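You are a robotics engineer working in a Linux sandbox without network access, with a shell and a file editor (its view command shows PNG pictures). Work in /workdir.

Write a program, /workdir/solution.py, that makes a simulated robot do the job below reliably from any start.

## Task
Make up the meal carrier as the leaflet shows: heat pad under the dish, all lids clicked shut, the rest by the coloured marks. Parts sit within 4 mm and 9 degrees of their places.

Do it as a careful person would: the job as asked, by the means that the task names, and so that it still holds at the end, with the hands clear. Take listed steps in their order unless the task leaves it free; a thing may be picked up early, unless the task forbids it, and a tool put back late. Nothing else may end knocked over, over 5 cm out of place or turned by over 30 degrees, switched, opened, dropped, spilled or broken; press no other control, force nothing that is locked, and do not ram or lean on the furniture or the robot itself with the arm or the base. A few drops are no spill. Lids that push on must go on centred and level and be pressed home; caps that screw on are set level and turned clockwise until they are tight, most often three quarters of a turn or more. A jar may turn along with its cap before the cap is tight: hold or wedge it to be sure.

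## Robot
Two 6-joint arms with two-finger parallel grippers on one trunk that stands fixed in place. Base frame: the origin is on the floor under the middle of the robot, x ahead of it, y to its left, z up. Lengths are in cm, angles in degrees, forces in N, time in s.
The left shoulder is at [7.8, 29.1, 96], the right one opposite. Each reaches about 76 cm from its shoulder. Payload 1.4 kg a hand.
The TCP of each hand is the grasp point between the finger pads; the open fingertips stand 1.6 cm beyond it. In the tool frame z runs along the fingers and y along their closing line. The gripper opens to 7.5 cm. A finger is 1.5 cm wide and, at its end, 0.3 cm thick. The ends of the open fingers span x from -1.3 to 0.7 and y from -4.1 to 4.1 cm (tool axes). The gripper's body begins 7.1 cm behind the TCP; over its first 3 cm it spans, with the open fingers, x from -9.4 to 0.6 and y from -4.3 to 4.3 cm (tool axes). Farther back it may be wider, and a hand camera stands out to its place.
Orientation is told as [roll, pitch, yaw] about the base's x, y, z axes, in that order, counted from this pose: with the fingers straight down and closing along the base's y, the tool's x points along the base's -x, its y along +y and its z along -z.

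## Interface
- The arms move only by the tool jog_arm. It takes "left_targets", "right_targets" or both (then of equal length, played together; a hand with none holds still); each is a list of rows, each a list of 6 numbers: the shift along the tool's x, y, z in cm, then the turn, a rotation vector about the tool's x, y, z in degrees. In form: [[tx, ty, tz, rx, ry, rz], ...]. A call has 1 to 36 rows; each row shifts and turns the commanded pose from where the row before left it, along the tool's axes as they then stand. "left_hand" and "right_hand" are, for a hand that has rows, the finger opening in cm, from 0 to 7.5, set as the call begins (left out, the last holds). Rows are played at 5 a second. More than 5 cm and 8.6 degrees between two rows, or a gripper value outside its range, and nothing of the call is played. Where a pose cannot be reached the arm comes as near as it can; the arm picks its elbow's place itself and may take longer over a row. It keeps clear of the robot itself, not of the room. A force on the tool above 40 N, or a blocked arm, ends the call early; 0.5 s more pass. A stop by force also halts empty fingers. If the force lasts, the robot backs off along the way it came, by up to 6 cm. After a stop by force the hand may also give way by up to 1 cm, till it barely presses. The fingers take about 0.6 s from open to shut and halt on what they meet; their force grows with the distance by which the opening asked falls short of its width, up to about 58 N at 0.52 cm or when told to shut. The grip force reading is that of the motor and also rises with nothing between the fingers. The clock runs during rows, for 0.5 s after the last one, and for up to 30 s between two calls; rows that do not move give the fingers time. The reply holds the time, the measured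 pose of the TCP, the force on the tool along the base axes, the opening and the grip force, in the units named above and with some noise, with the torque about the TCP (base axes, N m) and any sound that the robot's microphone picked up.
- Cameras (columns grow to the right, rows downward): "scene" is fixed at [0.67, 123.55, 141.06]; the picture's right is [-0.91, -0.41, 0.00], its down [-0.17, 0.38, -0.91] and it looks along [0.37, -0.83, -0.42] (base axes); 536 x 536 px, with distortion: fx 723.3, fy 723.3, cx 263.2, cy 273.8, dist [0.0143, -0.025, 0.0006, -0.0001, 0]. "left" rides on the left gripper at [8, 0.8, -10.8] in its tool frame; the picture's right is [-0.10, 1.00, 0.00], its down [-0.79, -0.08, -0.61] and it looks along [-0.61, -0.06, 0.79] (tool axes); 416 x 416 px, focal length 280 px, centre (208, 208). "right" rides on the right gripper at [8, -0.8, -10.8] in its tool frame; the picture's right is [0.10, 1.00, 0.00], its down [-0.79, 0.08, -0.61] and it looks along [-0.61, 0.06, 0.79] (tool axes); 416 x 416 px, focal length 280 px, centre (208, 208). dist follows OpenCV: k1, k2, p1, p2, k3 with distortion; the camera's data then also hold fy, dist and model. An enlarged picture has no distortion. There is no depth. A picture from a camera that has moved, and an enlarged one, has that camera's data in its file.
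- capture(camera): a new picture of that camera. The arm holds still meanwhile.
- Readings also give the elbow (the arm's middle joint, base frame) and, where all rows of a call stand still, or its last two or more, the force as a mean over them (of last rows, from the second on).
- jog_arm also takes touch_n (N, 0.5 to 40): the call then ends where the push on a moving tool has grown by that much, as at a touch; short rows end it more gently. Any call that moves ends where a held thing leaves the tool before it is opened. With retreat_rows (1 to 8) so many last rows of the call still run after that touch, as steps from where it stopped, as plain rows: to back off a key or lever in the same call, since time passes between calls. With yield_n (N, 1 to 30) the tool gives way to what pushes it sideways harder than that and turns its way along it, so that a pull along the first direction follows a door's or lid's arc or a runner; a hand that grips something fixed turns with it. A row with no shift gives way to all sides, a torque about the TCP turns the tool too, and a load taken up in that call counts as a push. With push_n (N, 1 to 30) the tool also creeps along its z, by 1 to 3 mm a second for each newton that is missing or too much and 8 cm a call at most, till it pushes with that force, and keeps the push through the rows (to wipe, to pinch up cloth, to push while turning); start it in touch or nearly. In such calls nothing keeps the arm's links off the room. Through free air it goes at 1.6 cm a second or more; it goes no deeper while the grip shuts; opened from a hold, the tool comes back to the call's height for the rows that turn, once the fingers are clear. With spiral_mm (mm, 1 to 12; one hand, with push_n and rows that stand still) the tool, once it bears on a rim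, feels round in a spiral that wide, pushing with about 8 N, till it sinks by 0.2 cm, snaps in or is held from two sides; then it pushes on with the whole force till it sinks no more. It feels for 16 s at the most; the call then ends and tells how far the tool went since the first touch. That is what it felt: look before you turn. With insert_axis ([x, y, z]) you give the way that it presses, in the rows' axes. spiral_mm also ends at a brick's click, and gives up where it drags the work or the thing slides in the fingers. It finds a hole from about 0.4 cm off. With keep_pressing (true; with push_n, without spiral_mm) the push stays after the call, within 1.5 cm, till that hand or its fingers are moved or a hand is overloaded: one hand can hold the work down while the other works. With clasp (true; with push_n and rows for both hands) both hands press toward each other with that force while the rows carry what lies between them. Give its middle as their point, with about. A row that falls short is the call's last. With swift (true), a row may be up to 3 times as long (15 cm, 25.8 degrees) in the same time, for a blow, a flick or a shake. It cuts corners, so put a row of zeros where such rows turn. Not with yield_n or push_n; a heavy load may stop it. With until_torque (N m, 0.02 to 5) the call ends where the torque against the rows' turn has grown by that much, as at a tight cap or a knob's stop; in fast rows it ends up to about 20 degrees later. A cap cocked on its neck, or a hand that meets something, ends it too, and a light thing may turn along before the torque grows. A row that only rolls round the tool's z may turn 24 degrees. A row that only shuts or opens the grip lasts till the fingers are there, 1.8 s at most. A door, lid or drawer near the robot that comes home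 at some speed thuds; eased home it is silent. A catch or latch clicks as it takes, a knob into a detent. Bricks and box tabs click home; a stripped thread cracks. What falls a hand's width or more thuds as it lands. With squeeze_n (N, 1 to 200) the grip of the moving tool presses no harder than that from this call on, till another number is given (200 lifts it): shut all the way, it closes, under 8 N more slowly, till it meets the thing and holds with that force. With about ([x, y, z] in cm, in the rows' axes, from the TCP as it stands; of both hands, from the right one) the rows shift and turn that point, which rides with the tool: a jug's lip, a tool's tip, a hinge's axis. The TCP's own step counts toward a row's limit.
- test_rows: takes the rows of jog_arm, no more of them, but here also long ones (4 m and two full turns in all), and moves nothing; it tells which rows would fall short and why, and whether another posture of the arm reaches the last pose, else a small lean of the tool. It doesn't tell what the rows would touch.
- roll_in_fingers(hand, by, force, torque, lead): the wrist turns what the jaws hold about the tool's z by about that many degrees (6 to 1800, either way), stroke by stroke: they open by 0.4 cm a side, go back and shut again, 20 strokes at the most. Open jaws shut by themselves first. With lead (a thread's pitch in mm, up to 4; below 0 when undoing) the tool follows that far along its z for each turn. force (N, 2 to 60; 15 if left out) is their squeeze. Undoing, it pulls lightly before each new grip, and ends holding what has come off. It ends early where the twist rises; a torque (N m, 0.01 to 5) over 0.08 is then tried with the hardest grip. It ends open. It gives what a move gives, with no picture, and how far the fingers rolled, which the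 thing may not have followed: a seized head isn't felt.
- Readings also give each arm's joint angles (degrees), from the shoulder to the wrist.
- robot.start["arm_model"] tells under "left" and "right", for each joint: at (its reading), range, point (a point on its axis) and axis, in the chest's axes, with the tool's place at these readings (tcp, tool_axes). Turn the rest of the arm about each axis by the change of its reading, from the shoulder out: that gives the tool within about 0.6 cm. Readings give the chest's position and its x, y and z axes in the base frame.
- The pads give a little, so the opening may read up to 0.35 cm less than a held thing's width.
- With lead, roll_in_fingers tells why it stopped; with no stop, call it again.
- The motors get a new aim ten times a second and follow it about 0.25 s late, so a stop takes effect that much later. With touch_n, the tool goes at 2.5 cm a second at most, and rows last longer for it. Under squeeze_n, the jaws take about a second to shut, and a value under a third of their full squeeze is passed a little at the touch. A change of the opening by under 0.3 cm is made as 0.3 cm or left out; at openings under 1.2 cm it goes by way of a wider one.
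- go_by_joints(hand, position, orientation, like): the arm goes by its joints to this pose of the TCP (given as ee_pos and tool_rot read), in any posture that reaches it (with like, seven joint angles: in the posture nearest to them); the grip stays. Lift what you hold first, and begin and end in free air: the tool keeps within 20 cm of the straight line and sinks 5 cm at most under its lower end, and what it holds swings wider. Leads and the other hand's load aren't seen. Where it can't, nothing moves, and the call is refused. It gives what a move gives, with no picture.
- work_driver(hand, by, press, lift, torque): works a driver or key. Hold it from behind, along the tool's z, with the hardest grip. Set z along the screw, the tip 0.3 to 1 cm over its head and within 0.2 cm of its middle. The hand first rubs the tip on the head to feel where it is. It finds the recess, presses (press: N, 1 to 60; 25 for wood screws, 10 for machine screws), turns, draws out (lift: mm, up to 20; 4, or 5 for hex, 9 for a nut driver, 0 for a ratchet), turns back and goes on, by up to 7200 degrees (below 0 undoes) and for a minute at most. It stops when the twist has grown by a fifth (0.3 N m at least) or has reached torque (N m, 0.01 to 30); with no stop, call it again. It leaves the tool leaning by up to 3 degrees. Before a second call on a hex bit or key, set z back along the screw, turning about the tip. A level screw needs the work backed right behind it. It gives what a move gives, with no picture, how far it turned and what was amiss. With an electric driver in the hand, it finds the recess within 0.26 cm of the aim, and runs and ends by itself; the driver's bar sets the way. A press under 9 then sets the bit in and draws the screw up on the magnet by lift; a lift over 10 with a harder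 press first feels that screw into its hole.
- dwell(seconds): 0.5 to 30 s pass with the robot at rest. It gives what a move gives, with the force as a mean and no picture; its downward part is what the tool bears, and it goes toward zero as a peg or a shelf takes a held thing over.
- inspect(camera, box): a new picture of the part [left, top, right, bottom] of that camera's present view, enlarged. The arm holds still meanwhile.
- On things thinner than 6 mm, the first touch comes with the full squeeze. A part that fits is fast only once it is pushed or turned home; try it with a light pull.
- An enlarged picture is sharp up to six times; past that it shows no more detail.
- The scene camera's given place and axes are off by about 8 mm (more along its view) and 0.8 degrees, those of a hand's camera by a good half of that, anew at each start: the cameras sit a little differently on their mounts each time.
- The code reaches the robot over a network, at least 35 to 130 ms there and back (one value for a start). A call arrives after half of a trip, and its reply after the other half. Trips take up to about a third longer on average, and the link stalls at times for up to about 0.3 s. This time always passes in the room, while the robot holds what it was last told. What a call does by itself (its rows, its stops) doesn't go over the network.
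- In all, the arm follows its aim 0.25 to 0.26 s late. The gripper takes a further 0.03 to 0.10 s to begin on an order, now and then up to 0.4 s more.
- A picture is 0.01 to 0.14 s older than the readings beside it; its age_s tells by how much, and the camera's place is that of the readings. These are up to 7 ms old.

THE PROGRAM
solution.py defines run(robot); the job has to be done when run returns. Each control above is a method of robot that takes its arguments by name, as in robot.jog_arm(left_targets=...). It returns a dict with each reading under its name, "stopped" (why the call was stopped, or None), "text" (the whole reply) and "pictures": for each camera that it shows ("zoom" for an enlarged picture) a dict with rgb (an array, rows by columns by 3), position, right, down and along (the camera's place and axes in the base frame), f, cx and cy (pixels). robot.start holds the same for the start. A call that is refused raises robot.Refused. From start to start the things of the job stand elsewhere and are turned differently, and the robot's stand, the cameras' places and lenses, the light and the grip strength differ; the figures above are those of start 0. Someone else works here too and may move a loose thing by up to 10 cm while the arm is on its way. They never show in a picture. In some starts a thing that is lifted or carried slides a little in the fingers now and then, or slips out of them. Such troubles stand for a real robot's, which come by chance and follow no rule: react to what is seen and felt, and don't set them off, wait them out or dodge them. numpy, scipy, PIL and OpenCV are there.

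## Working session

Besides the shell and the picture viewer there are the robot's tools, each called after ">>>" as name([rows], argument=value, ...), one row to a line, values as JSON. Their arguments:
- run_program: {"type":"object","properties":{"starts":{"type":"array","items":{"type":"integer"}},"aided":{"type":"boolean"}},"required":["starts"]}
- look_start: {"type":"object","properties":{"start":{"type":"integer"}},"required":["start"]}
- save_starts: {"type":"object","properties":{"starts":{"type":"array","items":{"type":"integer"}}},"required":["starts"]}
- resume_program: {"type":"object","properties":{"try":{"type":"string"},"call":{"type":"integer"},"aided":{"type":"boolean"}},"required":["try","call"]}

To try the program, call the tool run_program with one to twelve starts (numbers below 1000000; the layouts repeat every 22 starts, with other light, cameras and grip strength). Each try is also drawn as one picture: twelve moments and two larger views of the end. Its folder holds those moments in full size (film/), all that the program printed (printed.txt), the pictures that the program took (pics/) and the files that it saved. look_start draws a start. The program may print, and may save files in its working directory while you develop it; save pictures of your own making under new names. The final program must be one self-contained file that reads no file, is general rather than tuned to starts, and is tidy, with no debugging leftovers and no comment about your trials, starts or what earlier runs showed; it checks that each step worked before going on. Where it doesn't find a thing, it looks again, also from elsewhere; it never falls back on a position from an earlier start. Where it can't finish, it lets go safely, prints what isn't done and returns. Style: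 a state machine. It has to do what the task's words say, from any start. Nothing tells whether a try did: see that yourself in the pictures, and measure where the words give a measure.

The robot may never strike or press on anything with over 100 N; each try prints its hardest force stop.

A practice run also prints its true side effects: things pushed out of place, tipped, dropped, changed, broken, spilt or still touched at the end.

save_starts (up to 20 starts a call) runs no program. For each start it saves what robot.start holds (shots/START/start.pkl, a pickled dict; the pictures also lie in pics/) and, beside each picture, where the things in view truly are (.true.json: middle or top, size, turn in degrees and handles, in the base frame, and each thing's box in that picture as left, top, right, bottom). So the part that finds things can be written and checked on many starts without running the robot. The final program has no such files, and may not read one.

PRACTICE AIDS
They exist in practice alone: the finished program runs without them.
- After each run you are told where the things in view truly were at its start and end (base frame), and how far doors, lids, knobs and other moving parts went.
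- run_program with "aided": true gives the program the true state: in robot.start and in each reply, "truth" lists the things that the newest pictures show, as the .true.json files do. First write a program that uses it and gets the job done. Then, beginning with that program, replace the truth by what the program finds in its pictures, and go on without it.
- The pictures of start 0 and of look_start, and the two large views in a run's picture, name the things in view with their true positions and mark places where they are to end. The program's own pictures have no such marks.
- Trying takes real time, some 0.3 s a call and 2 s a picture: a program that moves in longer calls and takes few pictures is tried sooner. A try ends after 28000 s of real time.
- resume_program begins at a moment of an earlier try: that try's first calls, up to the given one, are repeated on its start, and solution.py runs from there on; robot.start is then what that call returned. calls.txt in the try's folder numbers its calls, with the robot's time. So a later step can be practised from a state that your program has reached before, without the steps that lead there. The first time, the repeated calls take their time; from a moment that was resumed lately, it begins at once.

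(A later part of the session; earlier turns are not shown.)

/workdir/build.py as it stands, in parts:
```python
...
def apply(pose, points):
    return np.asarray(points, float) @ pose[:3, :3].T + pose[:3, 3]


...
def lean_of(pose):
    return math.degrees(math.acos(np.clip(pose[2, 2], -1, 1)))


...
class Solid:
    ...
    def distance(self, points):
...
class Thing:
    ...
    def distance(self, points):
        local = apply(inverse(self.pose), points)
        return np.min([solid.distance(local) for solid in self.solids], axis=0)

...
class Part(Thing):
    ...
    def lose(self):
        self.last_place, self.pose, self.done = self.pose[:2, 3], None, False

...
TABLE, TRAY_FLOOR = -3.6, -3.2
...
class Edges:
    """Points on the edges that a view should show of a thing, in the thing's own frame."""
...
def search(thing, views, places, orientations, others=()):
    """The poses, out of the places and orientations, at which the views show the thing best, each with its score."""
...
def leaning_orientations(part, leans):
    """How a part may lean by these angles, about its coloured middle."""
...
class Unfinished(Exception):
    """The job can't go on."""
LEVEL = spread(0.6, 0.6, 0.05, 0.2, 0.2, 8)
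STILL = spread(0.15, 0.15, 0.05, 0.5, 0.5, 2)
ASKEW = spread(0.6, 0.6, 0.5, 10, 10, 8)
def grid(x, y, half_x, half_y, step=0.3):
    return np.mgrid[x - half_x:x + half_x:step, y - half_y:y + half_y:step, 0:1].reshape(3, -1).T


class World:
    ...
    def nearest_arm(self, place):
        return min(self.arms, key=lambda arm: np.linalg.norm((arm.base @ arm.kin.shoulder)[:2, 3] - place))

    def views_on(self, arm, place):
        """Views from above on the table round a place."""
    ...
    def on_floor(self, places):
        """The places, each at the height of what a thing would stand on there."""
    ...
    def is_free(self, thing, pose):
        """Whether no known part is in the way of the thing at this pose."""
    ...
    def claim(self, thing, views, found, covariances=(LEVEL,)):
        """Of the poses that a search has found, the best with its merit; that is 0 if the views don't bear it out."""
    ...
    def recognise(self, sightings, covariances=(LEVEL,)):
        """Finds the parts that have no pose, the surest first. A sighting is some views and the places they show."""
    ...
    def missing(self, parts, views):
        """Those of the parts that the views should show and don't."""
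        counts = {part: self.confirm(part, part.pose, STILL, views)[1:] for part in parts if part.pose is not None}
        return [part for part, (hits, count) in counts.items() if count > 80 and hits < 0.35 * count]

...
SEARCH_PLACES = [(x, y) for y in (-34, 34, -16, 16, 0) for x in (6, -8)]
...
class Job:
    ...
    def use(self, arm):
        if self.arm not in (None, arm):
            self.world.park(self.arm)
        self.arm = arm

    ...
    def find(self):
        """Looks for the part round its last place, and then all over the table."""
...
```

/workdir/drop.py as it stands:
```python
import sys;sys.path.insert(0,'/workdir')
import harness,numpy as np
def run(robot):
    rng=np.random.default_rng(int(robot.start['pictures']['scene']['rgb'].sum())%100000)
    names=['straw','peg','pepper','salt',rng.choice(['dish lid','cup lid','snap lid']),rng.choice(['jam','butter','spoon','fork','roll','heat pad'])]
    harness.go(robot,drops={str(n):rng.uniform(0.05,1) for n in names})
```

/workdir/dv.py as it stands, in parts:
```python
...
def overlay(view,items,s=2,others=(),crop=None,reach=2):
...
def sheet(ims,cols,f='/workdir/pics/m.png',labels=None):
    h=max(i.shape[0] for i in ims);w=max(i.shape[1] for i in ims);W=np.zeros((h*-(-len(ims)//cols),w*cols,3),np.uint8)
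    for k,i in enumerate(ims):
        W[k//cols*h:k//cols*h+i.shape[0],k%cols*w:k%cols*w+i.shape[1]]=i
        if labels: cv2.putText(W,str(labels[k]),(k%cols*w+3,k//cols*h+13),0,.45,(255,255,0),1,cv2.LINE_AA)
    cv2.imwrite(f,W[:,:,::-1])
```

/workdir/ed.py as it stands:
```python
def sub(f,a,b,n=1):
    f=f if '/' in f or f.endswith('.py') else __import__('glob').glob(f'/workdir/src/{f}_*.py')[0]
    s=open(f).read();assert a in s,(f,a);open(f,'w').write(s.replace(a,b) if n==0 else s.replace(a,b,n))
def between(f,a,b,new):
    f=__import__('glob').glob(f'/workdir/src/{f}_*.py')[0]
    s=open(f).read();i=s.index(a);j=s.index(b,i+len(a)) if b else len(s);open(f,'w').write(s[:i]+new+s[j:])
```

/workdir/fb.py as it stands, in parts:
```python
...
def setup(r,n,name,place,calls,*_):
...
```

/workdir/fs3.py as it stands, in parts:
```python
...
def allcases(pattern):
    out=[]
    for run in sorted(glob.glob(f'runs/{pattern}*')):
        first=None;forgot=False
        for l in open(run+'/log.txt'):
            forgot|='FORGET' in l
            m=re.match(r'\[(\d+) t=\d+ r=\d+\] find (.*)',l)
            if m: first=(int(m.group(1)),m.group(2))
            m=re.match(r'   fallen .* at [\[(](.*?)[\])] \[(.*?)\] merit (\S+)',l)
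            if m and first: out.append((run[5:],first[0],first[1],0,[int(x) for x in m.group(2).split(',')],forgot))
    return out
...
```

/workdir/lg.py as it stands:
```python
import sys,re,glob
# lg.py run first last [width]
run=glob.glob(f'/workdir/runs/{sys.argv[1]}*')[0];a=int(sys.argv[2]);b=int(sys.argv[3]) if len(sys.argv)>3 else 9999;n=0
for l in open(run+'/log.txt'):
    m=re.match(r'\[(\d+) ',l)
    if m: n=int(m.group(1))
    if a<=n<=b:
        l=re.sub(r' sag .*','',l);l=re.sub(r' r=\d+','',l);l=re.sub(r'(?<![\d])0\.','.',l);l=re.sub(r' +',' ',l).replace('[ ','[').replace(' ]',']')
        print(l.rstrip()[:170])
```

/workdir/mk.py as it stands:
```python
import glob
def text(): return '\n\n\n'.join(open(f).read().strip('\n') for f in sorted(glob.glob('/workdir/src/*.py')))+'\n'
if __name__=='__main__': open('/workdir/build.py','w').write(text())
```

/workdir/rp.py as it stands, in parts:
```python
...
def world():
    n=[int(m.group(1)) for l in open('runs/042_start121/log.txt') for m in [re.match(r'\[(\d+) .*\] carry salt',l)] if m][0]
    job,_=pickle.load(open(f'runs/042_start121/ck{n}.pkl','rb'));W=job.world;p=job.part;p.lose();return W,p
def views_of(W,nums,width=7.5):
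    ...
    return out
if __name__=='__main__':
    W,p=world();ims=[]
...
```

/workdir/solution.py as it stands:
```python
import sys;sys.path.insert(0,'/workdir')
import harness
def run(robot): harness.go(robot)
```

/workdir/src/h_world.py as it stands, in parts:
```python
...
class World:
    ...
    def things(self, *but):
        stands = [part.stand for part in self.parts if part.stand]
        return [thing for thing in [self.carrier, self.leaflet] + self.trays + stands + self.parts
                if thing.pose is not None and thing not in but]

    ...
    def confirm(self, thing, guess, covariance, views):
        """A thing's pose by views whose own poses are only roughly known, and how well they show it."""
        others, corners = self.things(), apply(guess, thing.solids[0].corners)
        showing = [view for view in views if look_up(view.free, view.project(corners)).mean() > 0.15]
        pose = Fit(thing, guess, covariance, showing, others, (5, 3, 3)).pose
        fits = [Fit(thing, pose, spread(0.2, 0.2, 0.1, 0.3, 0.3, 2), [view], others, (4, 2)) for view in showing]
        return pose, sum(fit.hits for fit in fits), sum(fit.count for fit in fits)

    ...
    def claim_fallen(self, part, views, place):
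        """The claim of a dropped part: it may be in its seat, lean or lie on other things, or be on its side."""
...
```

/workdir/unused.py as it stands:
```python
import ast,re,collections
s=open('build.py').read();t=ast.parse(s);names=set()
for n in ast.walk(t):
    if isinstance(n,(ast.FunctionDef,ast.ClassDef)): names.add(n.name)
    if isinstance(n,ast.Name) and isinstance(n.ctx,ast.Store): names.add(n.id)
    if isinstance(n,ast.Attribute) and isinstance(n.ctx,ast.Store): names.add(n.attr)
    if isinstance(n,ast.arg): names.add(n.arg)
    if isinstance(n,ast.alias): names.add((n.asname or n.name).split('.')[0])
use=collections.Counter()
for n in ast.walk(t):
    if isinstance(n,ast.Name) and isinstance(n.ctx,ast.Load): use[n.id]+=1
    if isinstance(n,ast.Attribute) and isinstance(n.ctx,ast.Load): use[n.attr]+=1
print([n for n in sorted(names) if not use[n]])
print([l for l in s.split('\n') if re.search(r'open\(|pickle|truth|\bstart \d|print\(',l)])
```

```bash
cd /workdir && cat > rp3.py <<'E'
from rp import *
from multiprocessing import Pool
def logged(pattern):
    out=[]
    for run in sorted(glob.glob(f'runs/{pattern}*')):
        first=None
        for l in open(run+'/log.txt'):
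            m=re.match(r'\[(\d+) t=\d+ r=\d+\] find (.*)',l)
            if m: first=(int(m.group(1)),m.group(2))
            m=re.match(r'   fallen .* at [\[(](.*?)[\])] \[(.*?)\] merit (\S+)',l)
            if m and first and first[1] in('salt','pepper','peg','butter','jam') and (float(m.group(3))>0 or first[1]=='salt'): out.append((run[5:],first[0],first[1],[float(x) for x in m.group(1).replace(',',' ').split()],[int(x) for x in m.group(2).split(',')],float(m.group(3))))
    return out
def one(c):
    if len(c)==2: W,p=world();views=views_of(W,c[0]);place=c[1]
    else: W,p,views=setup(*c);place=c[3]
    m,pose=W.claim_fallen(p,views,place)
    if pose is None: return f'{c[0]} {p.name} none',None
    _,h,n=W.confirm(p,pose,STILL,views)
    v=max(views,key=lambda v:len(Edges(p,pose,v,W.things()).points))
    return f'{p.name} m {m:.3f} q {h/max(n,40):.2f} n {n} {apply(pose,p.tint.middle)} lean {lean_of(pose):.0f}',overlay(v,[(p,pose)],3,W.things(),170)
if __name__=='__main__':
    A=(645,647,649);C=[(A,(8.7,-28.3)),(A,(9.1,-24.3)),(A,(7.3,-22.2)),(A,(6,-34)),(A,(-2,-30)),((673,675,677),(15,-19)),((673,675,677),(6,-16))]+logged('03[89]')
    R=Pool(2).map(one,C,1)
    for i,(s,_) in enumerate(R): print(i,s)
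    sheet([im for _,im in R if im is not None],8,labels=[i for i,(_,im) in enumerate(R) if im is not None])
E
timeout 570 python3 rp3.py
```

```text
0 salt m 0.061 q 0.51 n 168 [ 15.27 -18.32  -2.49] lean 90
1 salt m 0.083 q 0.49 n 154 [ 17.06 -14.07  -2.54] lean 90
2 salt m 0.109 q 0.74 n 121 [ 18.24 -18.25  -2.5 ] lean 90
3 salt m 0.113 q 0.87 n 82 [ -5.64 -31.18  -2.41] lean 88
4 salt m 0.120 q 0.83 n 69 [ -5.69 -31.25  -2.11] lean 90
5 salt m 0.078 q 0.59 n 191 [  7.47 -19.52  -2.35] lean 90
6 salt m 0.071 q 0.57 n 191 [  7.24 -19.51  -2.33] lean 90
7 peg m 0.087 q 0.64 n 126 [ 14.72 -33.21  -2.32] lean 90
8 038_start53 peg none
9 peg m 0.089 q 0.67 n 129 [ 14.79 -33.28  -2.32] lean 90
10 pepper m 0.245 q 0.90 n 124 [ 13.74 -27.69  -2.  ] lean 90
11 peg m 0.118 q 0.67 n 126 [  7.59 -29.19  -2.33] lean 90
12 peg m 0.087 q 0.72 n 96 [  8.61 -29.21  -2.43] lean 92
13 pepper m 0.230 q 0.84 n 192 [  1.78 -14.23   1.1 ] lean 95
14 salt m 0.119 q 0.77 n 144 [  8.72 -30.78  -2.14] lean 90
15 salt m 0.207 q 0.78 n 198 [  2.78 -14.37   1.13] lean 90
16 peg m 0.136 q 0.66 n 121 [  9.8  -30.01  -2.35] lean 90
17 peg m 0.123 q 0.61 n 126 [  9.78 -30.04  -2.34] lean 90
18 peg m 0.116 q 0.64 n 121 [  9.93 -29.96  -2.56] lean 93
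19 peg m 0.146 q 0.65 n 142 [ 11.96 -34.65  -2.37] lean 90
20 peg m 0.144 q 0.81 n 121 [  9.99 -36.8   -2.31] lean 90
21 peg m 0.047 q 0.64 n 72 [ 11.04 -29.52  -2.28] lean 90
22 039_start61 peg none
23 salt m 0.233 q 0.85 n 176 [  2.94 -12.36   1.14] lean 93
24 salt m 0.197 q 0.84 n 214 [ -8.45 -28.38  -2.1 ] lean 90
25 salt m 0.218 q 0.90 n 156 [ -4.35 -33.03  -2.11] lean 90
26 pepper m 0.248 q 0.95 n 148 [  5.54 -26.96  -2.13] lean 90
27 peg m 0.091 q 0.61 n 127 [ 20.1  -38.8   -2.73] lean 90
28 pepper m 0.145 q 0.90 n 172 [  9.88 -26.7   -2.09] lean 92
29 salt m 0.143 q 0.85 n 247 [  6.3  -29.72  -2.16] lean 90
30 salt m 0.162 q 0.84 n 105 [-12.37 -32.8   -2.15] lean 90
31 pepper m 0.179 q 0.83 n 245 [ 10.95 -33.23  -2.1 ] lean 90
32 salt m 0.199 q 0.83 n 190 [ 11.28 -25.86  -2.09] lean 94
33 pepper m 0.049 q 0.68 n 165 [ -6.21 -28.61  -2.13] lean 90
34 pepper m 0.229 q 0.83 n 208 [ -1.08 -30.4   -2.11] lean 92
35 pepper m 0.149 q 0.85 n 129 [ 13.8  -29.36  -2.16] lean 90
36 salt m 0.128 q 0.86 n 245 [  6.29 -30.4   -2.15] lean 90
37 salt m 0.175 q 0.84 n 246 [  3.09 -28.12  -2.14] lean 90
38 pepper m 0.171 q 0.87 n 198 [  5.64 -23.38  -2.15] lean 90
39 salt m 0.145 q 0.84 n 127 [ -0.55 -26.1   -2.06] lean 95
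```

View /workdir/pics/m.png

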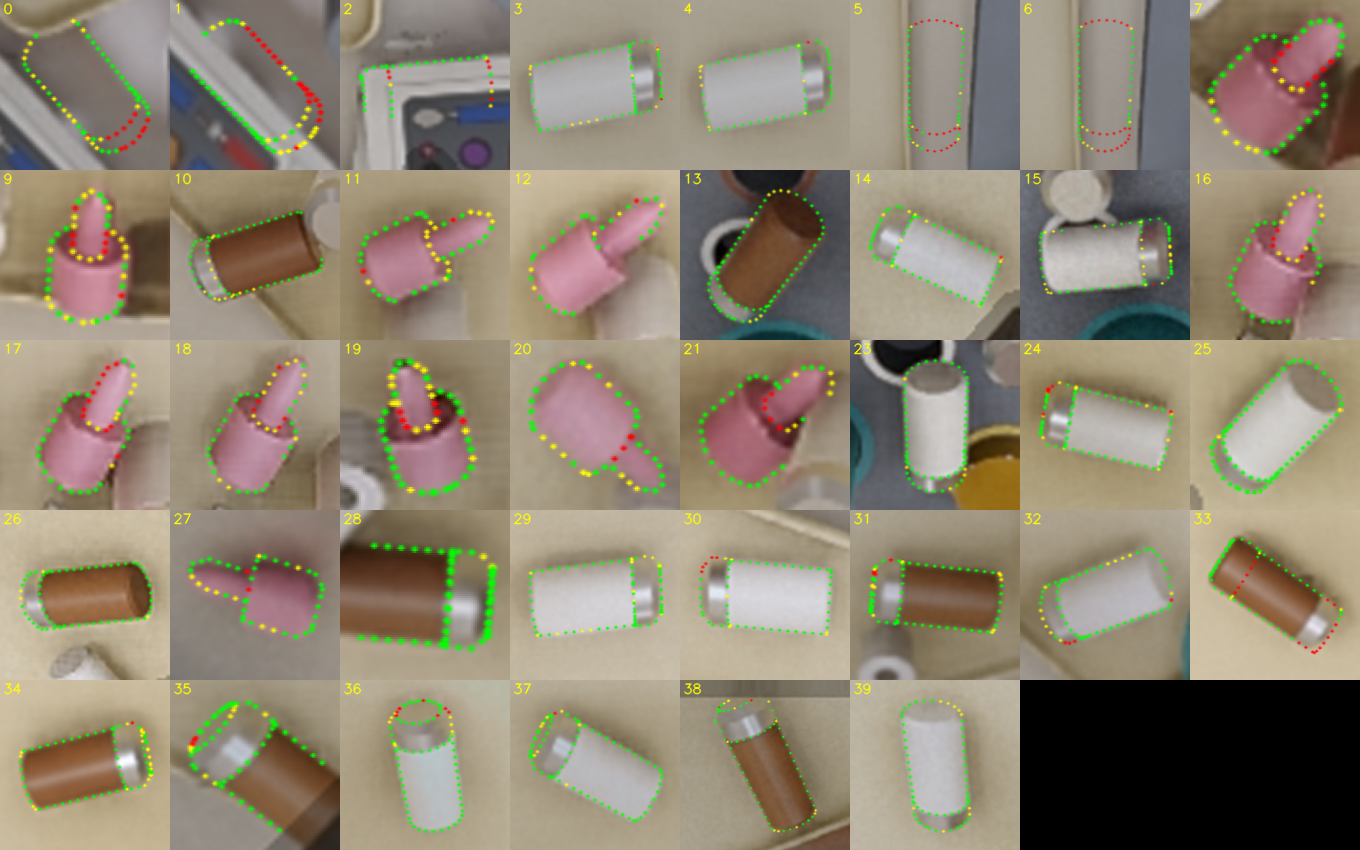

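```bash
cd /workdir && cat > e1.py <<'E'
from ed import *
between('h','    def claim_fallen','    def claim_part','''    def claim_fallen(self, part, views, place):
        """How sure a dropped part's pose is, and that pose: in its seat, leaning, on other things or on its side."""
        floor, seat = self.on_floor(grid(*place, 12, 12, 0.4)), part.host.pose @ part.seat
        seated, hits, count = self.confirm(part, seat, STILL, views)
        if hits > max(100, 0.66 * count):
            return 1, seated
        middles = np.vstack([floor + (0, 0, height) for height in np.arange(0.4, 9, 0.4)])
        room = np.min([middles[:, 2] - TABLE] + [thing.distance(middles) for thing in self.things()], axis=0)
        middles = middles[(room > 0.25) & (room < min(part.height / 2, 1.5) + 1.5)]
        searches = [(middles, (0, 20) if part.period else (0, 20, 40), ASKEW)]
        if not part.period and not part.snaps:
            searches += [(floor + (0, 0, part.holds[0].width / 2), (90,), LEVEL), (middles, (75, 90, 105), ASKEW)]

        def possible(pose):
            miss = (pose - seat)[:3, 3]
            clear = self.is_free(part, pose) and self.leaflet.distance(apply(pose, part.tint.middle[None]))[0] > 1
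            return clear and (miss[2] > -0.5 or math.hypot(*miss[:2]) > 2)

        claims = []
        for places, leans, covariance in searches:
            found = search(part, views, places, leaning_orientations(part, leans))[:200]
            claims.append(self.claim(part, views, [item for item in found if possible(item[1])], (covariance,)))
        merit, pose = max(claims, key=lambda claim: claim[0])
        _, hits, count = self.confirm(part, pose, STILL, views) if merit else (None, 0, 0)
        return hits / max(count, 40), pose

''')
between('i','    def find(self):','    def lost','''    def find(self):
        """Looks for the part round its last place, and then all over the table till it is seen for sure."""
        part, world = self.part, self.world
        places, claims = list(SEARCH_PLACES), [(0, None)]
        if part.last_place is not None:
            places = sorted(places + [part.last_place], key=lambda place: np.linalg.norm(part.last_place - place))
        for place in places:
            self.use(world.nearest_arm(place))
            views = world.views_on(self.arm, place)
            for gone in world.missing([other for other in world.parts if not other.done], views):
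                gone.lose()
            for stand in world.missing([other.stand for other in world.parts if other.stand], views):
                stand.pose = None
            world.recognise([(views, world.on_floor(grid(*place, 13, 13)))], (LEVEL, ASKEW))
            if part.pose is not None:
                return self.choose
            if part.last_place is not None:
                claims.append(world.claim_fallen(part, views, place))
            if claims[-1][0] > 0.72:
                break
        _, part.pose = max(claims, key=lambda claim: claim[0])
        if part.pose is None:
            raise Unfinished("the %s was not found" % part.name)
        return self.choose

''')
E
python3 e1.py && python3 mk.py && sed -i "s/+logged('03\[89\]')/+logged('03[89]')[::4]/" rp3.py && timeout 570 python3 rp3.py; awk 'length>120{print FILENAME": "FNR": "length}' build.py; python3 unused.py
```

```text
0 salt m 0.512 q 0.51 n 168 [ 15.27 -18.32  -2.49] lean 90
1 (645, 647, 649) salt none
2 (645, 647, 649) salt none
3 salt m 0.866 q 0.87 n 82 [ -5.64 -31.18  -2.41] lean 88
4 salt m 0.826 q 0.83 n 69 [ -5.69 -31.25  -2.11] lean 90
5 salt m 0.586 q 0.59 n 191 [  7.47 -19.52  -2.35] lean 90
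6 salt m 0.571 q 0.57 n 191 [  7.24 -19.51  -2.33] lean 90
7 peg m 0.643 q 0.64 n 126 [ 14.72 -33.21  -2.32] lean 90
8 peg m 0.667 q 0.67 n 126 [  7.59 -29.19  -2.33] lean 90
9 salt m 0.778 q 0.78 n 198 [  2.78 -14.37   1.13] lean 90
10 peg m 0.648 q 0.65 n 142 [ 11.96 -34.65  -2.37] lean 90
11 salt m 0.847 q 0.85 n 176 [  2.94 -12.36   1.14] lean 93
12 peg m 0.614 q 0.61 n 127 [ 20.1  -38.8   -2.73] lean 90
13 pepper m 0.829 q 0.83 n 245 [ 10.95 -33.23  -2.1 ] lean 90
14 pepper m 0.853 q 0.85 n 129 [ 13.8  -29.36  -2.16] lean 90
15 salt m 0.843 q 0.84 n 127 [ -0.55 -26.1   -2.06] lean 95
['_']
['        print("Stopped: %s." % trouble)', '    print("Not done: %s." % ", ".join(left) if left else "The carrier is made up.")']
```

```bash
cd /workdir && cp drop.py solution.py
```

```text
(no output)
```

>>> run_program(starts=[82,83,84,85,86,87])

```text
start 82: the program ran to its end; ended at 1776 s after 898 calls; force stops 0; side effects: none; picture: runs/043_start82/film.png
truly, at the start (base frame, cm): meal carrier middle [51.8, 5.4, 77.8], turned -91.0 degrees; heat pad middle [63.8, 33.1, 77.2], turned -91.0 degrees; dinner dish middle [43.1, 33.5, 78.7], turned -91.0 degrees; finger roll middle [62.3, 45.5, 78.4], turned -91.0 degrees; easy grip fork middle [46.8, 48.2, 77.4], turned -1.0 degrees; easy grip spoon middle [46.7, 43.0, 77.4], turned -1.0 degrees; soup pot middle [48.9, -27.6, 78.9], turned -91.0 degrees; pea pot middle [48.8, -35.9, 78.9], turned -91.0 degrees; custard pot middle [49.0, -19.3, 78.9], turned -91.0 degrees; feeding cup middle [57.1, -36.0, 80.4], turned -91.0 degrees; drinking straw middle [64.5, -36.8, 83.1], turned -91.0 degrees; butter portion middle [56.5, -18.7, 77.3], turned -91.0 degrees; jam portion middle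 [63.3, -18.8, 77.3], turned -91.0 degrees; little salt pot middle [60.4, -23.0, 78.6], turned -91.0 degrees; little pepper pot middle [64.6, -26.0, 78.6], turned -91.0 degrees; diet peg middle [64.6, -31.3, 78.3], turned -91.0 degrees
truly, at the end (base frame, cm): meal carrier middle [51.8, 5.4, 77.8], turned -91.0 degrees; dinner dish middle [51.1, 15.6, 80.5], turned -91.0 degrees; finger roll middle [50.9, 4.6, 80.4], turned -91.0 degrees; easy grip fork middle [42.3, 14.3, 79.8], turned -90.0 degrees; easy grip spoon middle [41.9, -3.3, 79.8], turned -90.0 degrees; soup pot middle [60.6, 18.8, 79.9], turned -38.0 degrees; pea pot middle [60.8, 10.5, 79.9], turned -34.0 degrees; custard pot middle [60.7, 2.4, 79.9], turned -46.0 degrees; feeding cup middle [60.5, -7.2, 81.0], turned -65.0 degrees; drinking straw middle [60.5, -7.1, 84.2], turned -70.0 degrees; butter portion middle [53.6, -2.8, 79.7], turned -97.0 degrees; jam portion middle [48.0, -2.7, 79.7], turned -91.0 degrees; little salt pot middle [54.7, -9.3, 80.2], turned -93.0 degrees; little pepper pot middle [50.7, -9.3, 80.2], turned -75.0 degrees; diet peg middle [46.9, -9.3, 79.7], turned -16.0 degrees; dish lid middle [51.1, 15.6, 83.6], turned 89.0 degrees
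END 898 1775.5 2248 tries 11211221212221132211 not done 0 []

start 83: the program ran to its end; ended at 2630 s after 1344 calls; force stops 0; side effects: none; picture: runs/043_start83/film.png
truly, at the start (base frame, cm): meal carrier middle [48.2, 8.9, 77.8], turned -91.0 degrees; heat pad middle [60.3, 36.6, 77.2], turned -91.0 degrees; dinner dish middle [39.6, 37.1, 78.7], turned -91.0 degrees; finger roll middle [58.7, 49.0, 78.4], turned -91.0 degrees; easy grip fork middle [43.2, 51.7, 77.4], turned -1.0 degrees; easy grip spoon middle [43.2, 46.5, 77.4], turned -1.0 degrees; soup pot middle [45.4, -24.1, 78.9], turned -91.0 degrees; pea pot middle [45.3, -32.4, 78.9], turned -91.0 degrees; custard pot middle [45.5, -15.8, 78.9], turned -91.0 degrees; feeding cup middle [53.6, -32.5, 80.4], turned -91.0 degrees; drinking straw middle [61.0, -33.2, 83.1], turned -91.0 degrees; butter portion middle [53.0, -15.2, 77.3], turned -91.0 degrees; jam portion middle [59.8, -15.2, 77.3], turned -91.0 degrees; little salt pot middle [56.9, -19.4, 78.6], turned -91.0 degrees; little pepper pot middle [61.0, -22.4, 78.6], turned -91.0 degrees; diet peg middle [61.1, -27.7, 78.3], turned -91.0 degrees
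truly, at the end (base frame, cm): meal carrier middle [48.3, 9.2, 77.8], turned -90.0 degrees; heat pad middle [47.4, 19.5, 77.4], turned 91.0 degrees; dinner dish middle [47.4, 19.4, 80.5], turned -90.0 degrees; finger roll middle [47.4, 8.4, 80.4], turned -91.0 degrees; easy grip fork middle [38.6, 18.0, 79.8], turned -90.0 degrees; easy grip spoon middle [38.5, 0.4, 79.8], turned -90.0 degrees; soup pot middle [57.2, 22.7, 79.9], turned -122.0 degrees; pea pot middle [57.2, 14.4, 79.9], turned -34.0 degrees; custard pot middle [57.2, 6.3, 79.9], turned -64.0 degrees; feeding cup middle [57.2, -3.2, 81.0], turned -59.0 degrees; drinking straw middle [61.0, -33.2, 83.1], turned -91.0 degrees; butter portion middle [50.0, 1.2, 79.7], turned 93.0 degrees; jam portion middle [44.5, 1.2, 79.7], turned -88.0 degrees; little salt pot middle [51.2, -5.5, 80.2], turned 98.0 degrees; little pepper pot middle [47.5, -5.5, 80.2], turned -59.0 degrees; diet peg middle [43.5, -5.5, 79.7], turned 104.0 degrees
END 1344 2630.0 3328 tries 11111215111013232311 not done 0 ['SKIPPED the cup lid was not found']

start 84: the program ran to its end; ended at 2260 s after 1036 calls; force stops 0; side effects: mc peg on the floor; picture: runs/043_start84/film.png
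truly, at the start (base frame, cm): meal carrier middle [51.8, 5.4, 77.8], turned -91.0 degrees; heat pad middle [63.8, 33.1, 77.2], turned -91.0 degrees; dinner dish middle [43.1, 33.5, 78.7], turned -91.0 degrees; finger roll middle [62.3, 45.5, 78.4], turned -91.0 degrees; easy grip fork middle [46.8, 48.2, 77.4], turned -1.0 degrees; easy grip spoon middle [46.7, 43.0, 77.4], turned -1.0 degrees; soup pot middle [48.9, -27.6, 78.9], turned -91.0 degrees; pea pot middle [48.8, -35.9, 78.9], turned -91.0 degrees; custard pot middle [49.0, -19.3, 78.9], turned -91.0 degrees; feeding cup middle [57.1, -36.0, 80.4], turned -91.0 degrees; drinking straw middle [64.5, -36.8, 83.1], turned -91.0 degrees; butter portion middle [56.5, -18.7, 77.3], turned -91.0 degrees; jam portion middle [63.3, -18.8, 77.3], turned -91.0 degrees; little salt pot middle [60.4, -23.0, 78.6], turned -91.0 degrees; little pepper pot middle [64.6, -26.0, 78.6], turned -91.0 degrees; diet peg middle [64.6, -31.3, 78.3], turned -91.0 degrees
truly, at the end (base frame, cm): meal carrier middle [51.8, 5.4, 77.8], turned -91.0 degrees; dinner dish middle [51.1, 15.7, 80.5], turned -91.0 degrees; finger roll middle [50.9, 4.7, 80.4], turned -91.0 degrees; easy grip fork middle [42.2, 14.3, 79.8], turned -89.0 degrees; easy grip spoon middle [42.1, -3.2, 79.8], turned -90.0 degrees; soup pot middle [60.9, 18.8, 79.9], turned -35.0 degrees; pea pot middle [60.8, 10.6, 79.9], turned -29.0 degrees; custard pot middle [60.6, 2.2, 79.9], turned -82.0 degrees; feeding cup middle [60.5, -7.2, 81.0], turned -58.0 degrees; butter portion middle [53.6, -2.8, 79.7], turned -88.0 degrees; jam portion middle [47.9, -2.8, 79.7], turned -98.0 degrees; little salt pot middle [54.7, -9.5, 80.2], turned -98.0 degrees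; little pepper pot middle [50.9, -9.4, 80.2], turned 104.0 degrees; diet peg middle [26.6, -29.9, 0.9], turned 24.0 degrees; dish lid middle [51.1, 15.7, 83.6], turned 89.0 degrees; snap lid middle [60.9, 18.8, 82.2], turned -52.0 degrees
END 1036 2259.9 3144 tries 22111222111111115421 not done 0 ['SKIPPED the straw was not found', 'SKIPPED the peg was not found']

start 85: the program ran to its end; ended at 3864 s after 1800 calls; force stops 0; side effects: none; picture: runs/043_start85/film.png
truly, at the start (base frame, cm): meal carrier middle [51.8, 5.4, 77.8], turned -91.0 degrees; heat pad middle [63.8, 33.1, 77.2], turned -91.0 degrees; dinner dish middle [43.1, 33.5, 78.7], turned -91.0 degrees; finger roll middle [62.3, 45.5, 78.4], turned -91.0 degrees; easy grip fork middle [46.8, 48.2, 77.4], turned -1.0 degrees; easy grip spoon middle [46.7, 43.0, 77.4], turned -1.0 degrees; soup pot middle [48.9, -27.6, 78.9], turned -91.0 degrees; pea pot middle [48.8, -35.9, 78.9], turned -91.0 degrees; custard pot middle [49.0, -19.3, 78.9], turned -91.0 degrees; feeding cup middle [57.1, -36.0, 80.4], turned -91.0 degrees; drinking straw middle [64.5, -36.8, 83.1], turned -91.0 degrees; butter portion middle [56.5, -18.7, 77.3], turned -91.0 degrees; jam portion middle [63.3, -18.8, 77.3], turned -91.0 degrees; little salt pot middle [60.4, -23.0, 78.6], turned -91.0 degrees; little pepper pot middle [64.6, -26.0, 78.6], turned -91.0 degrees; diet peg middle [64.6, -31.3, 78.3], turned -91.0 degrees
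truly, at the end (base frame, cm): meal carrier middle [51.9, 6.4, 77.8], turned -90.0 degrees; dinner dish middle [51.0, 16.6, 80.5], turned -90.0 degrees; finger roll middle [50.9, 5.6, 80.4], turned -90.0 degrees; easy grip fork middle [42.4, 15.1, 79.8], turned -89.0 degrees; easy grip spoon middle [42.3, -2.4, 79.8], turned -88.0 degrees; soup pot middle [60.8, 19.9, 79.9], turned -30.0 degrees; pea pot middle [60.8, 11.7, 79.9], turned -34.0 degrees; custard pot middle [60.7, 3.5, 79.9], turned -53.0 degrees; feeding cup middle [60.8, -6.1, 81.0], turned -62.0 degrees; drinking straw middle [63.9, -38.4, 83.1], turned -92.0 degrees; butter portion middle [53.8, -1.8, 79.7], turned -86.0 degrees; jam portion middle [48.0, -1.8, 79.7], turned -107.0 degrees; little salt pot middle [54.2, -13.0, 77.1], turned -92.0 degrees; little pepper pot middle [51.2, -8.4, 80.2], turned -73.0 degrees; diet peg middle [47.2, -8.4, 79.7], turned 46.0 degrees; dish lid middle [51.0, 16.6, 83.6], turned 90.0 degrees
END 1800 3864.1 5375 tries 11111228111041143911 not done 0 ['SKIPPED the cup lid was not found', 'SKIPPED the salt could not be put in']

start 86: the program ran to its end; ended at 1577 s after 771 calls; force stops 0; side effects: none; picture: runs/043_start86/film.png
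truly, at the start (base frame, cm): meal carrier middle [51.8, 5.4, 77.8], turned -91.0 degrees; heat pad middle [63.8, 33.1, 77.2], turned -91.0 degrees; dinner dish middle [43.1, 33.5, 78.7], turned -91.0 degrees; finger roll middle [62.3, 45.5, 78.4], turned -91.0 degrees; easy grip fork middle [46.8, 48.2, 77.4], turned -1.0 degrees; easy grip spoon middle [46.7, 43.0, 77.4], turned -1.0 degrees; soup pot middle [48.9, -27.6, 78.9], turned -91.0 degrees; pea pot middle [48.8, -35.9, 78.9], turned -91.0 degrees; custard pot middle [49.0, -19.3, 78.9], turned -91.0 degrees; feeding cup middle [57.1, -36.0, 80.4], turned -91.0 degrees; drinking straw middle [64.5, -36.8, 83.1], turned -91.0 degrees; butter portion middle [56.5, -18.7, 77.3], turned -91.0 degrees; jam portion middle [63.3, -18.8, 77.3], turned -91.0 degrees; little salt pot middle [60.4, -23.0, 78.6], turned -91.0 degrees; little pepper pot middle [64.6, -26.0, 78.6], turned -91.0 degrees; diet peg middle [64.6, -31.3, 78.3], turned -91.0 degrees
truly, at the end (base frame, cm): meal carrier middle [51.8, 5.4, 77.8], turned -91.0 degrees; heat pad middle [50.7, 15.8, 77.4], turned 89.0 degrees; dinner dish middle [51.1, 15.6, 80.5], turned -91.0 degrees; finger roll middle [50.7, 4.7, 80.4], turned -91.0 degrees; easy grip fork middle [42.3, 14.2, 79.8], turned -90.0 degrees; easy grip spoon middle [42.0, -3.4, 79.8], turned -90.0 degrees; soup pot middle [60.7, 18.8, 79.9], turned -26.0 degrees; pea pot middle [60.8, 10.6, 79.9], turned -27.0 degrees; custard pot middle [60.6, 2.5, 79.9], turned -83.0 degrees; feeding cup middle [60.5, -7.2, 81.0], turned -69.0 degrees; drinking straw middle [60.5, -7.3, 84.2], turned 119.0 degrees; butter portion middle [53.6, -2.9, 79.7], turned -100.0 degrees; jam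 portion middle [47.9, -2.9, 79.7], turned -91.0 degrees; little salt pot middle [54.7, -9.4, 80.2], turned -122.0 degrees; little pepper pot middle [50.7, -9.5, 80.2], turned -41.0 degrees; diet peg middle [46.8, -9.3, 79.7], turned -71.0 degrees
END 771 1577.1 2263 tries 11211221111311223211 not done 0 []

start 87: the program ran to its end; ended at 1985 s after 878 calls; force stops 0; side effects: none; picture: runs/043_start87/film.png
truly, at the start (base frame, cm): meal carrier middle [51.8, 5.4, 77.8], turned -91.0 degrees; heat pad middle [63.8, 33.1, 77.2], turned -91.0 degrees; dinner dish middle [43.1, 33.5, 78.7], turned -91.0 degrees; finger roll middle [62.3, 45.5, 78.4], turned -91.0 degrees; easy grip fork middle [46.8, 48.2, 77.4], turned -1.0 degrees; easy grip spoon middle [46.7, 43.0, 77.4], turned -1.0 degrees; soup pot middle [48.9, -27.6, 78.9], turned -91.0 degrees; pea pot middle [48.8, -35.9, 78.9], turned -91.0 degrees; custard pot middle [49.0, -19.3, 78.9], turned -91.0 degrees; feeding cup middle [57.1, -36.0, 80.4], turned -91.0 degrees; drinking straw middle [64.5, -36.8, 83.1], turned -91.0 degrees; butter portion middle [56.5, -18.7, 77.3], turned -91.0 degrees; jam portion middle [63.3, -18.8, 77.3], turned -91.0 degrees; little salt pot middle [60.4, -23.0, 78.6], turned -91.0 degrees; little pepper pot middle [64.6, -26.0, 78.6], turned -91.0 degrees; diet peg middle [64.6, -31.3, 78.3], turned -91.0 degrees
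truly, at the end (base frame, cm): meal carrier middle [51.8, 5.4, 77.8], turned -91.0 degrees; dinner dish middle [51.0, 15.6, 80.5], turned -91.0 degrees; finger roll middle [50.7, 4.6, 80.4], turned -91.0 degrees; easy grip fork middle [42.3, 14.2, 79.8], turned -90.0 degrees; easy grip spoon middle [42.0, -3.3, 79.8], turned -90.0 degrees; soup pot middle [60.8, 18.8, 79.9], turned -41.0 degrees; pea pot middle [60.8, 10.5, 79.9], turned -36.0 degrees; custard pot middle [60.7, 2.4, 79.9], turned -123.0 degrees; feeding cup middle [60.6, -7.2, 81.0], turned -58.0 degrees; drinking straw middle [65.2, -36.7, 83.1], turned -104.0 degrees; butter portion middle [53.6, -2.8, 79.7], turned -107.0 degrees; jam portion middle [48.0, -2.8, 79.7], turned -98.0 degrees; little salt pot middle [54.6, -9.3, 80.2], turned -105.0 degrees; little pepper pot middle [50.9, -9.4, 80.2], turned -73.0 degrees; diet peg middle [46.8, -9.3, 79.7], turned -112.0 degrees; dish lid middle [51.0, 15.6, 83.6], turned 89.0 degrees
END 878 1985.2 2709 tries 11112221211111132221 not done 0 ['SKIPPED the straw was not found']
```

```bash
cd /workdir; for s in 82 83 84 85 86 87; do echo "=== $s $(grep -c 'FORCED' runs/043_start$s/log.txt) drops"; grep -E "SKIPPED|Error|blocked" runs/043_start$s/log.txt | grep -v '^   !' | cut -c1-140; done; n=$(grep -m1 "approach straw" runs/043_start87/log.txt | sed -E 's/\[([0-9]+) .*/\1/'); python3 lg.py 043_start87 $n $((n+60)) | head -50
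```

```text
=== 82 6 drops
=== 83 5 drops
   SKIPPED the cup lid was not found
=== 84 6 drops
   SKIPPED the straw was not found
   SKIPPED the peg was not found
=== 85 5 drops
   SKIPPED the cup lid was not found
   SKIPPED the salt could not be put in
=== 86 6 drops
=== 87 6 drops
   SKIPPED the straw was not found
[430 t=827] approach straw
 fit@432 straw 143/181 d [.24 .13 -.05 -.26 -.06 2.2] at [13.53 -41.88 -3.15] lean .2
[432 t=832] grasp straw
 settle 1 calls [-.01 .16 -.18] -> [. .04 -.18 -.09 -.05 -.23]
[436 t=840] lift straw
 creep from [.02 -.04 -.78] to [-.05 -. -.55] z -2.90 F [6. -1. .]
 creep from [-.05 -. -1.35] to [-.05 -.06 -.39] z -1.94 F [-2. 1. -1.]
 creep from [-.05 -.06 -1.19] to [.08 -.06 .09] z -.67 F [. 1. -1.]
 creep from [.08 -.06 -.71] to [-.13 -.05 -.35] z -.30 F [4. . -1.]
 fit@442 straw 175/221 d [.22 -.04 -. -.08 -.76 -.] at [13.58 -41.88 2.77] lean .7
[442 t=851] carry straw
 FORCED DROP straw at [13.42 -41.83 3.31]
 INTERRUPTED forced drop
[445 t=856] recover straw
[446 t=857] back_out straw
 rise 3.64 -> [-.05 -.03 4.09] F [-7. . -4.] w .0
[447 t=860] let_go straw
 rise 14.50 -> [-7.4 .4 13.86] F [2. -. .] w 2.48
[449 t=866] lost straw
[449 t=866] find straw
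 fallen straw at [12.8 -38.95] [451, 453, 455] merit .000 16s
 fallen straw at (6, -34) [457, 459, 461] merit .000 41s
 fallen straw at (-8, -34) [463, 465, 467] merit .000 3s
 fallen straw at (6, -16) [469, 471, 473] merit .000 138s
 fallen straw at (-8, -16) [475, 477, 479] merit .000 42s
 fallen straw at (6, 0) [482, 484, 486] merit .000 83s
 fallen straw at (-8, 0) [488, 490, 492] merit .000 49s
 fallen straw at (6, 16) [494, 496, 498] merit .000 39s
 fallen straw at (-8, 16) [500, 502, 504] merit .000 27s
 fallen straw at (6, 34) [506, 508, 510] merit .000 10s
 fallen straw at (-8, 34) [512, 514, 516] merit .000 26s
 SKIPPED the straw was not found
== jam try 1 right cost 1.74 tilt 30 src lean 0 twist 0 lean 0 depth .8
```

```bash
cd /workdir && ls && wc -l src/*.py && cat fb.py
```

```text
__pycache__
ba.py
build.py
c1.py
dev.py
devlib.py
drop.py
dv.py
e.py
e1.py
ed.py
err1.py
err2.py
err3.py
err4.py
err5.py
ev.py
f1.pkl
f1.py
f2.py
f3.py
f4.py
f5.py
f6.py
f7.py
f8.py
f9.py
fb.py
fb2.py
fb3.py
final_036.py
final_041.py
fs.py
fs2.py
fs3.py
fs4.py
g1.py
g2.py
harness.py
id1.py
id2.py
jl.py
k1.py
k2.py
kin.py
lg.py
m1.pkl
m1.py
m2.pkl
m2.py
m3.py
m4.py
m5.py
m6.py
m7.py
meas.py
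mf.py
mk.py
mont.py
p1.py
p2.py
p3.py
pics
pm.py
q1.py
q10.py
q11.py
q12.py
q13.pkl
q13.py
q14.py
q15.py
q16.py
q17.py
q2.py
q3.pkl
q3.py
q4.py
q5.py
q6.py
q7.py
q8.pkl
q8.py
q9.py
r0.py
r1.py
r2.py
r3.py
r4.py
r5.py
rp.py
rp2.py
rp3.py
runs
s1.py
s2.py
s3.py
shots
solution.py
src
src_v1
src_v2
src_v3
src_v4
src_v5
src_v6
src_v7
start0
stub.py
t1.py
t2.py
t3.py
t4.py
t5.py
t6.py
t_cut.py
tab.py
tx.py
unused.py
v005b.pkl
vis0.py
z1.py
z2.py
   77 src/a_head.py
  370 src/b_shapes.py
  306 src/c_vision.py
   94 src/d_kin.py
  150 src/e_joints.py
  198 src/f_arm.py
  137 src/g_plan.py
  309 src/h_world.py
  338 src/i_job.py
 1979 total
from pm import *
import re
def cases(pattern='038'):
    out=[]
    for run in sorted(glob.glob(f'runs/{pattern}*')):
        first=None
        for l in open(run+'/log.txt'):
            m=re.match(r'\[(\d+) t=\d+ r=\d+\] find (.*)',l)
            if m: first=(int(m.group(1)),m.group(2))
            m=re.match(r'   fallen .* at [\[(](.*?)[\])] \[(.*?)\] merit (\S+)',l)
            if m and first: out.append((run[5:],first[0],first[1],[float(x) for x in m.group(1).replace(',',' ').split()],[int(x) for x in m.group(2).split(',')],float(m.group(3))));first=None
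    return out
def setup(r,n,name,place,calls,*_):
    run,F,L=load(r);job,_=pickle.load(open(f'{run}/ck{n}.pkl','rb'));W=job.world
    fresh=make_parts(W.carrier)
    for p,q in zip(W.parts,fresh): p.__class__=q.__class__;vars(p).update({k:v for k,v in vars(q).items() if k not in('pose','done','tries','host','stand','snapped','last_place','stops','misses','squeezed')})
    for t in W.things()+W.trays: vars(t).setdefault('head',None)
    views=[]
    for c in calls:
        f=[f for f in F if f['call']==c and f['name']=='carrier'][-1];v=view(run,f)
        if f['hits']>=40 and f['hits']>.55*f['count']: v.pose=inverse(f['pose'])@v.pose
        views.append(v)
    return W,job.part,views
if __name__=='__main__':
    C=cases();ims=[];lab=[]
    for i,c in enumerate(C): print(i,c[0][4:],c[1],c[2],c[5],end=' | ')
    for i in map(int,sys.argv[1:]):
        W,p,views=setup(*C[i])
        for v in views: ims.append(np.clip(v.rgb,0,255).astype(np.uint8)[:300]);lab.append(f'{i} {p.name}')
    if ims: sheet(ims,3,labels=lab)
```

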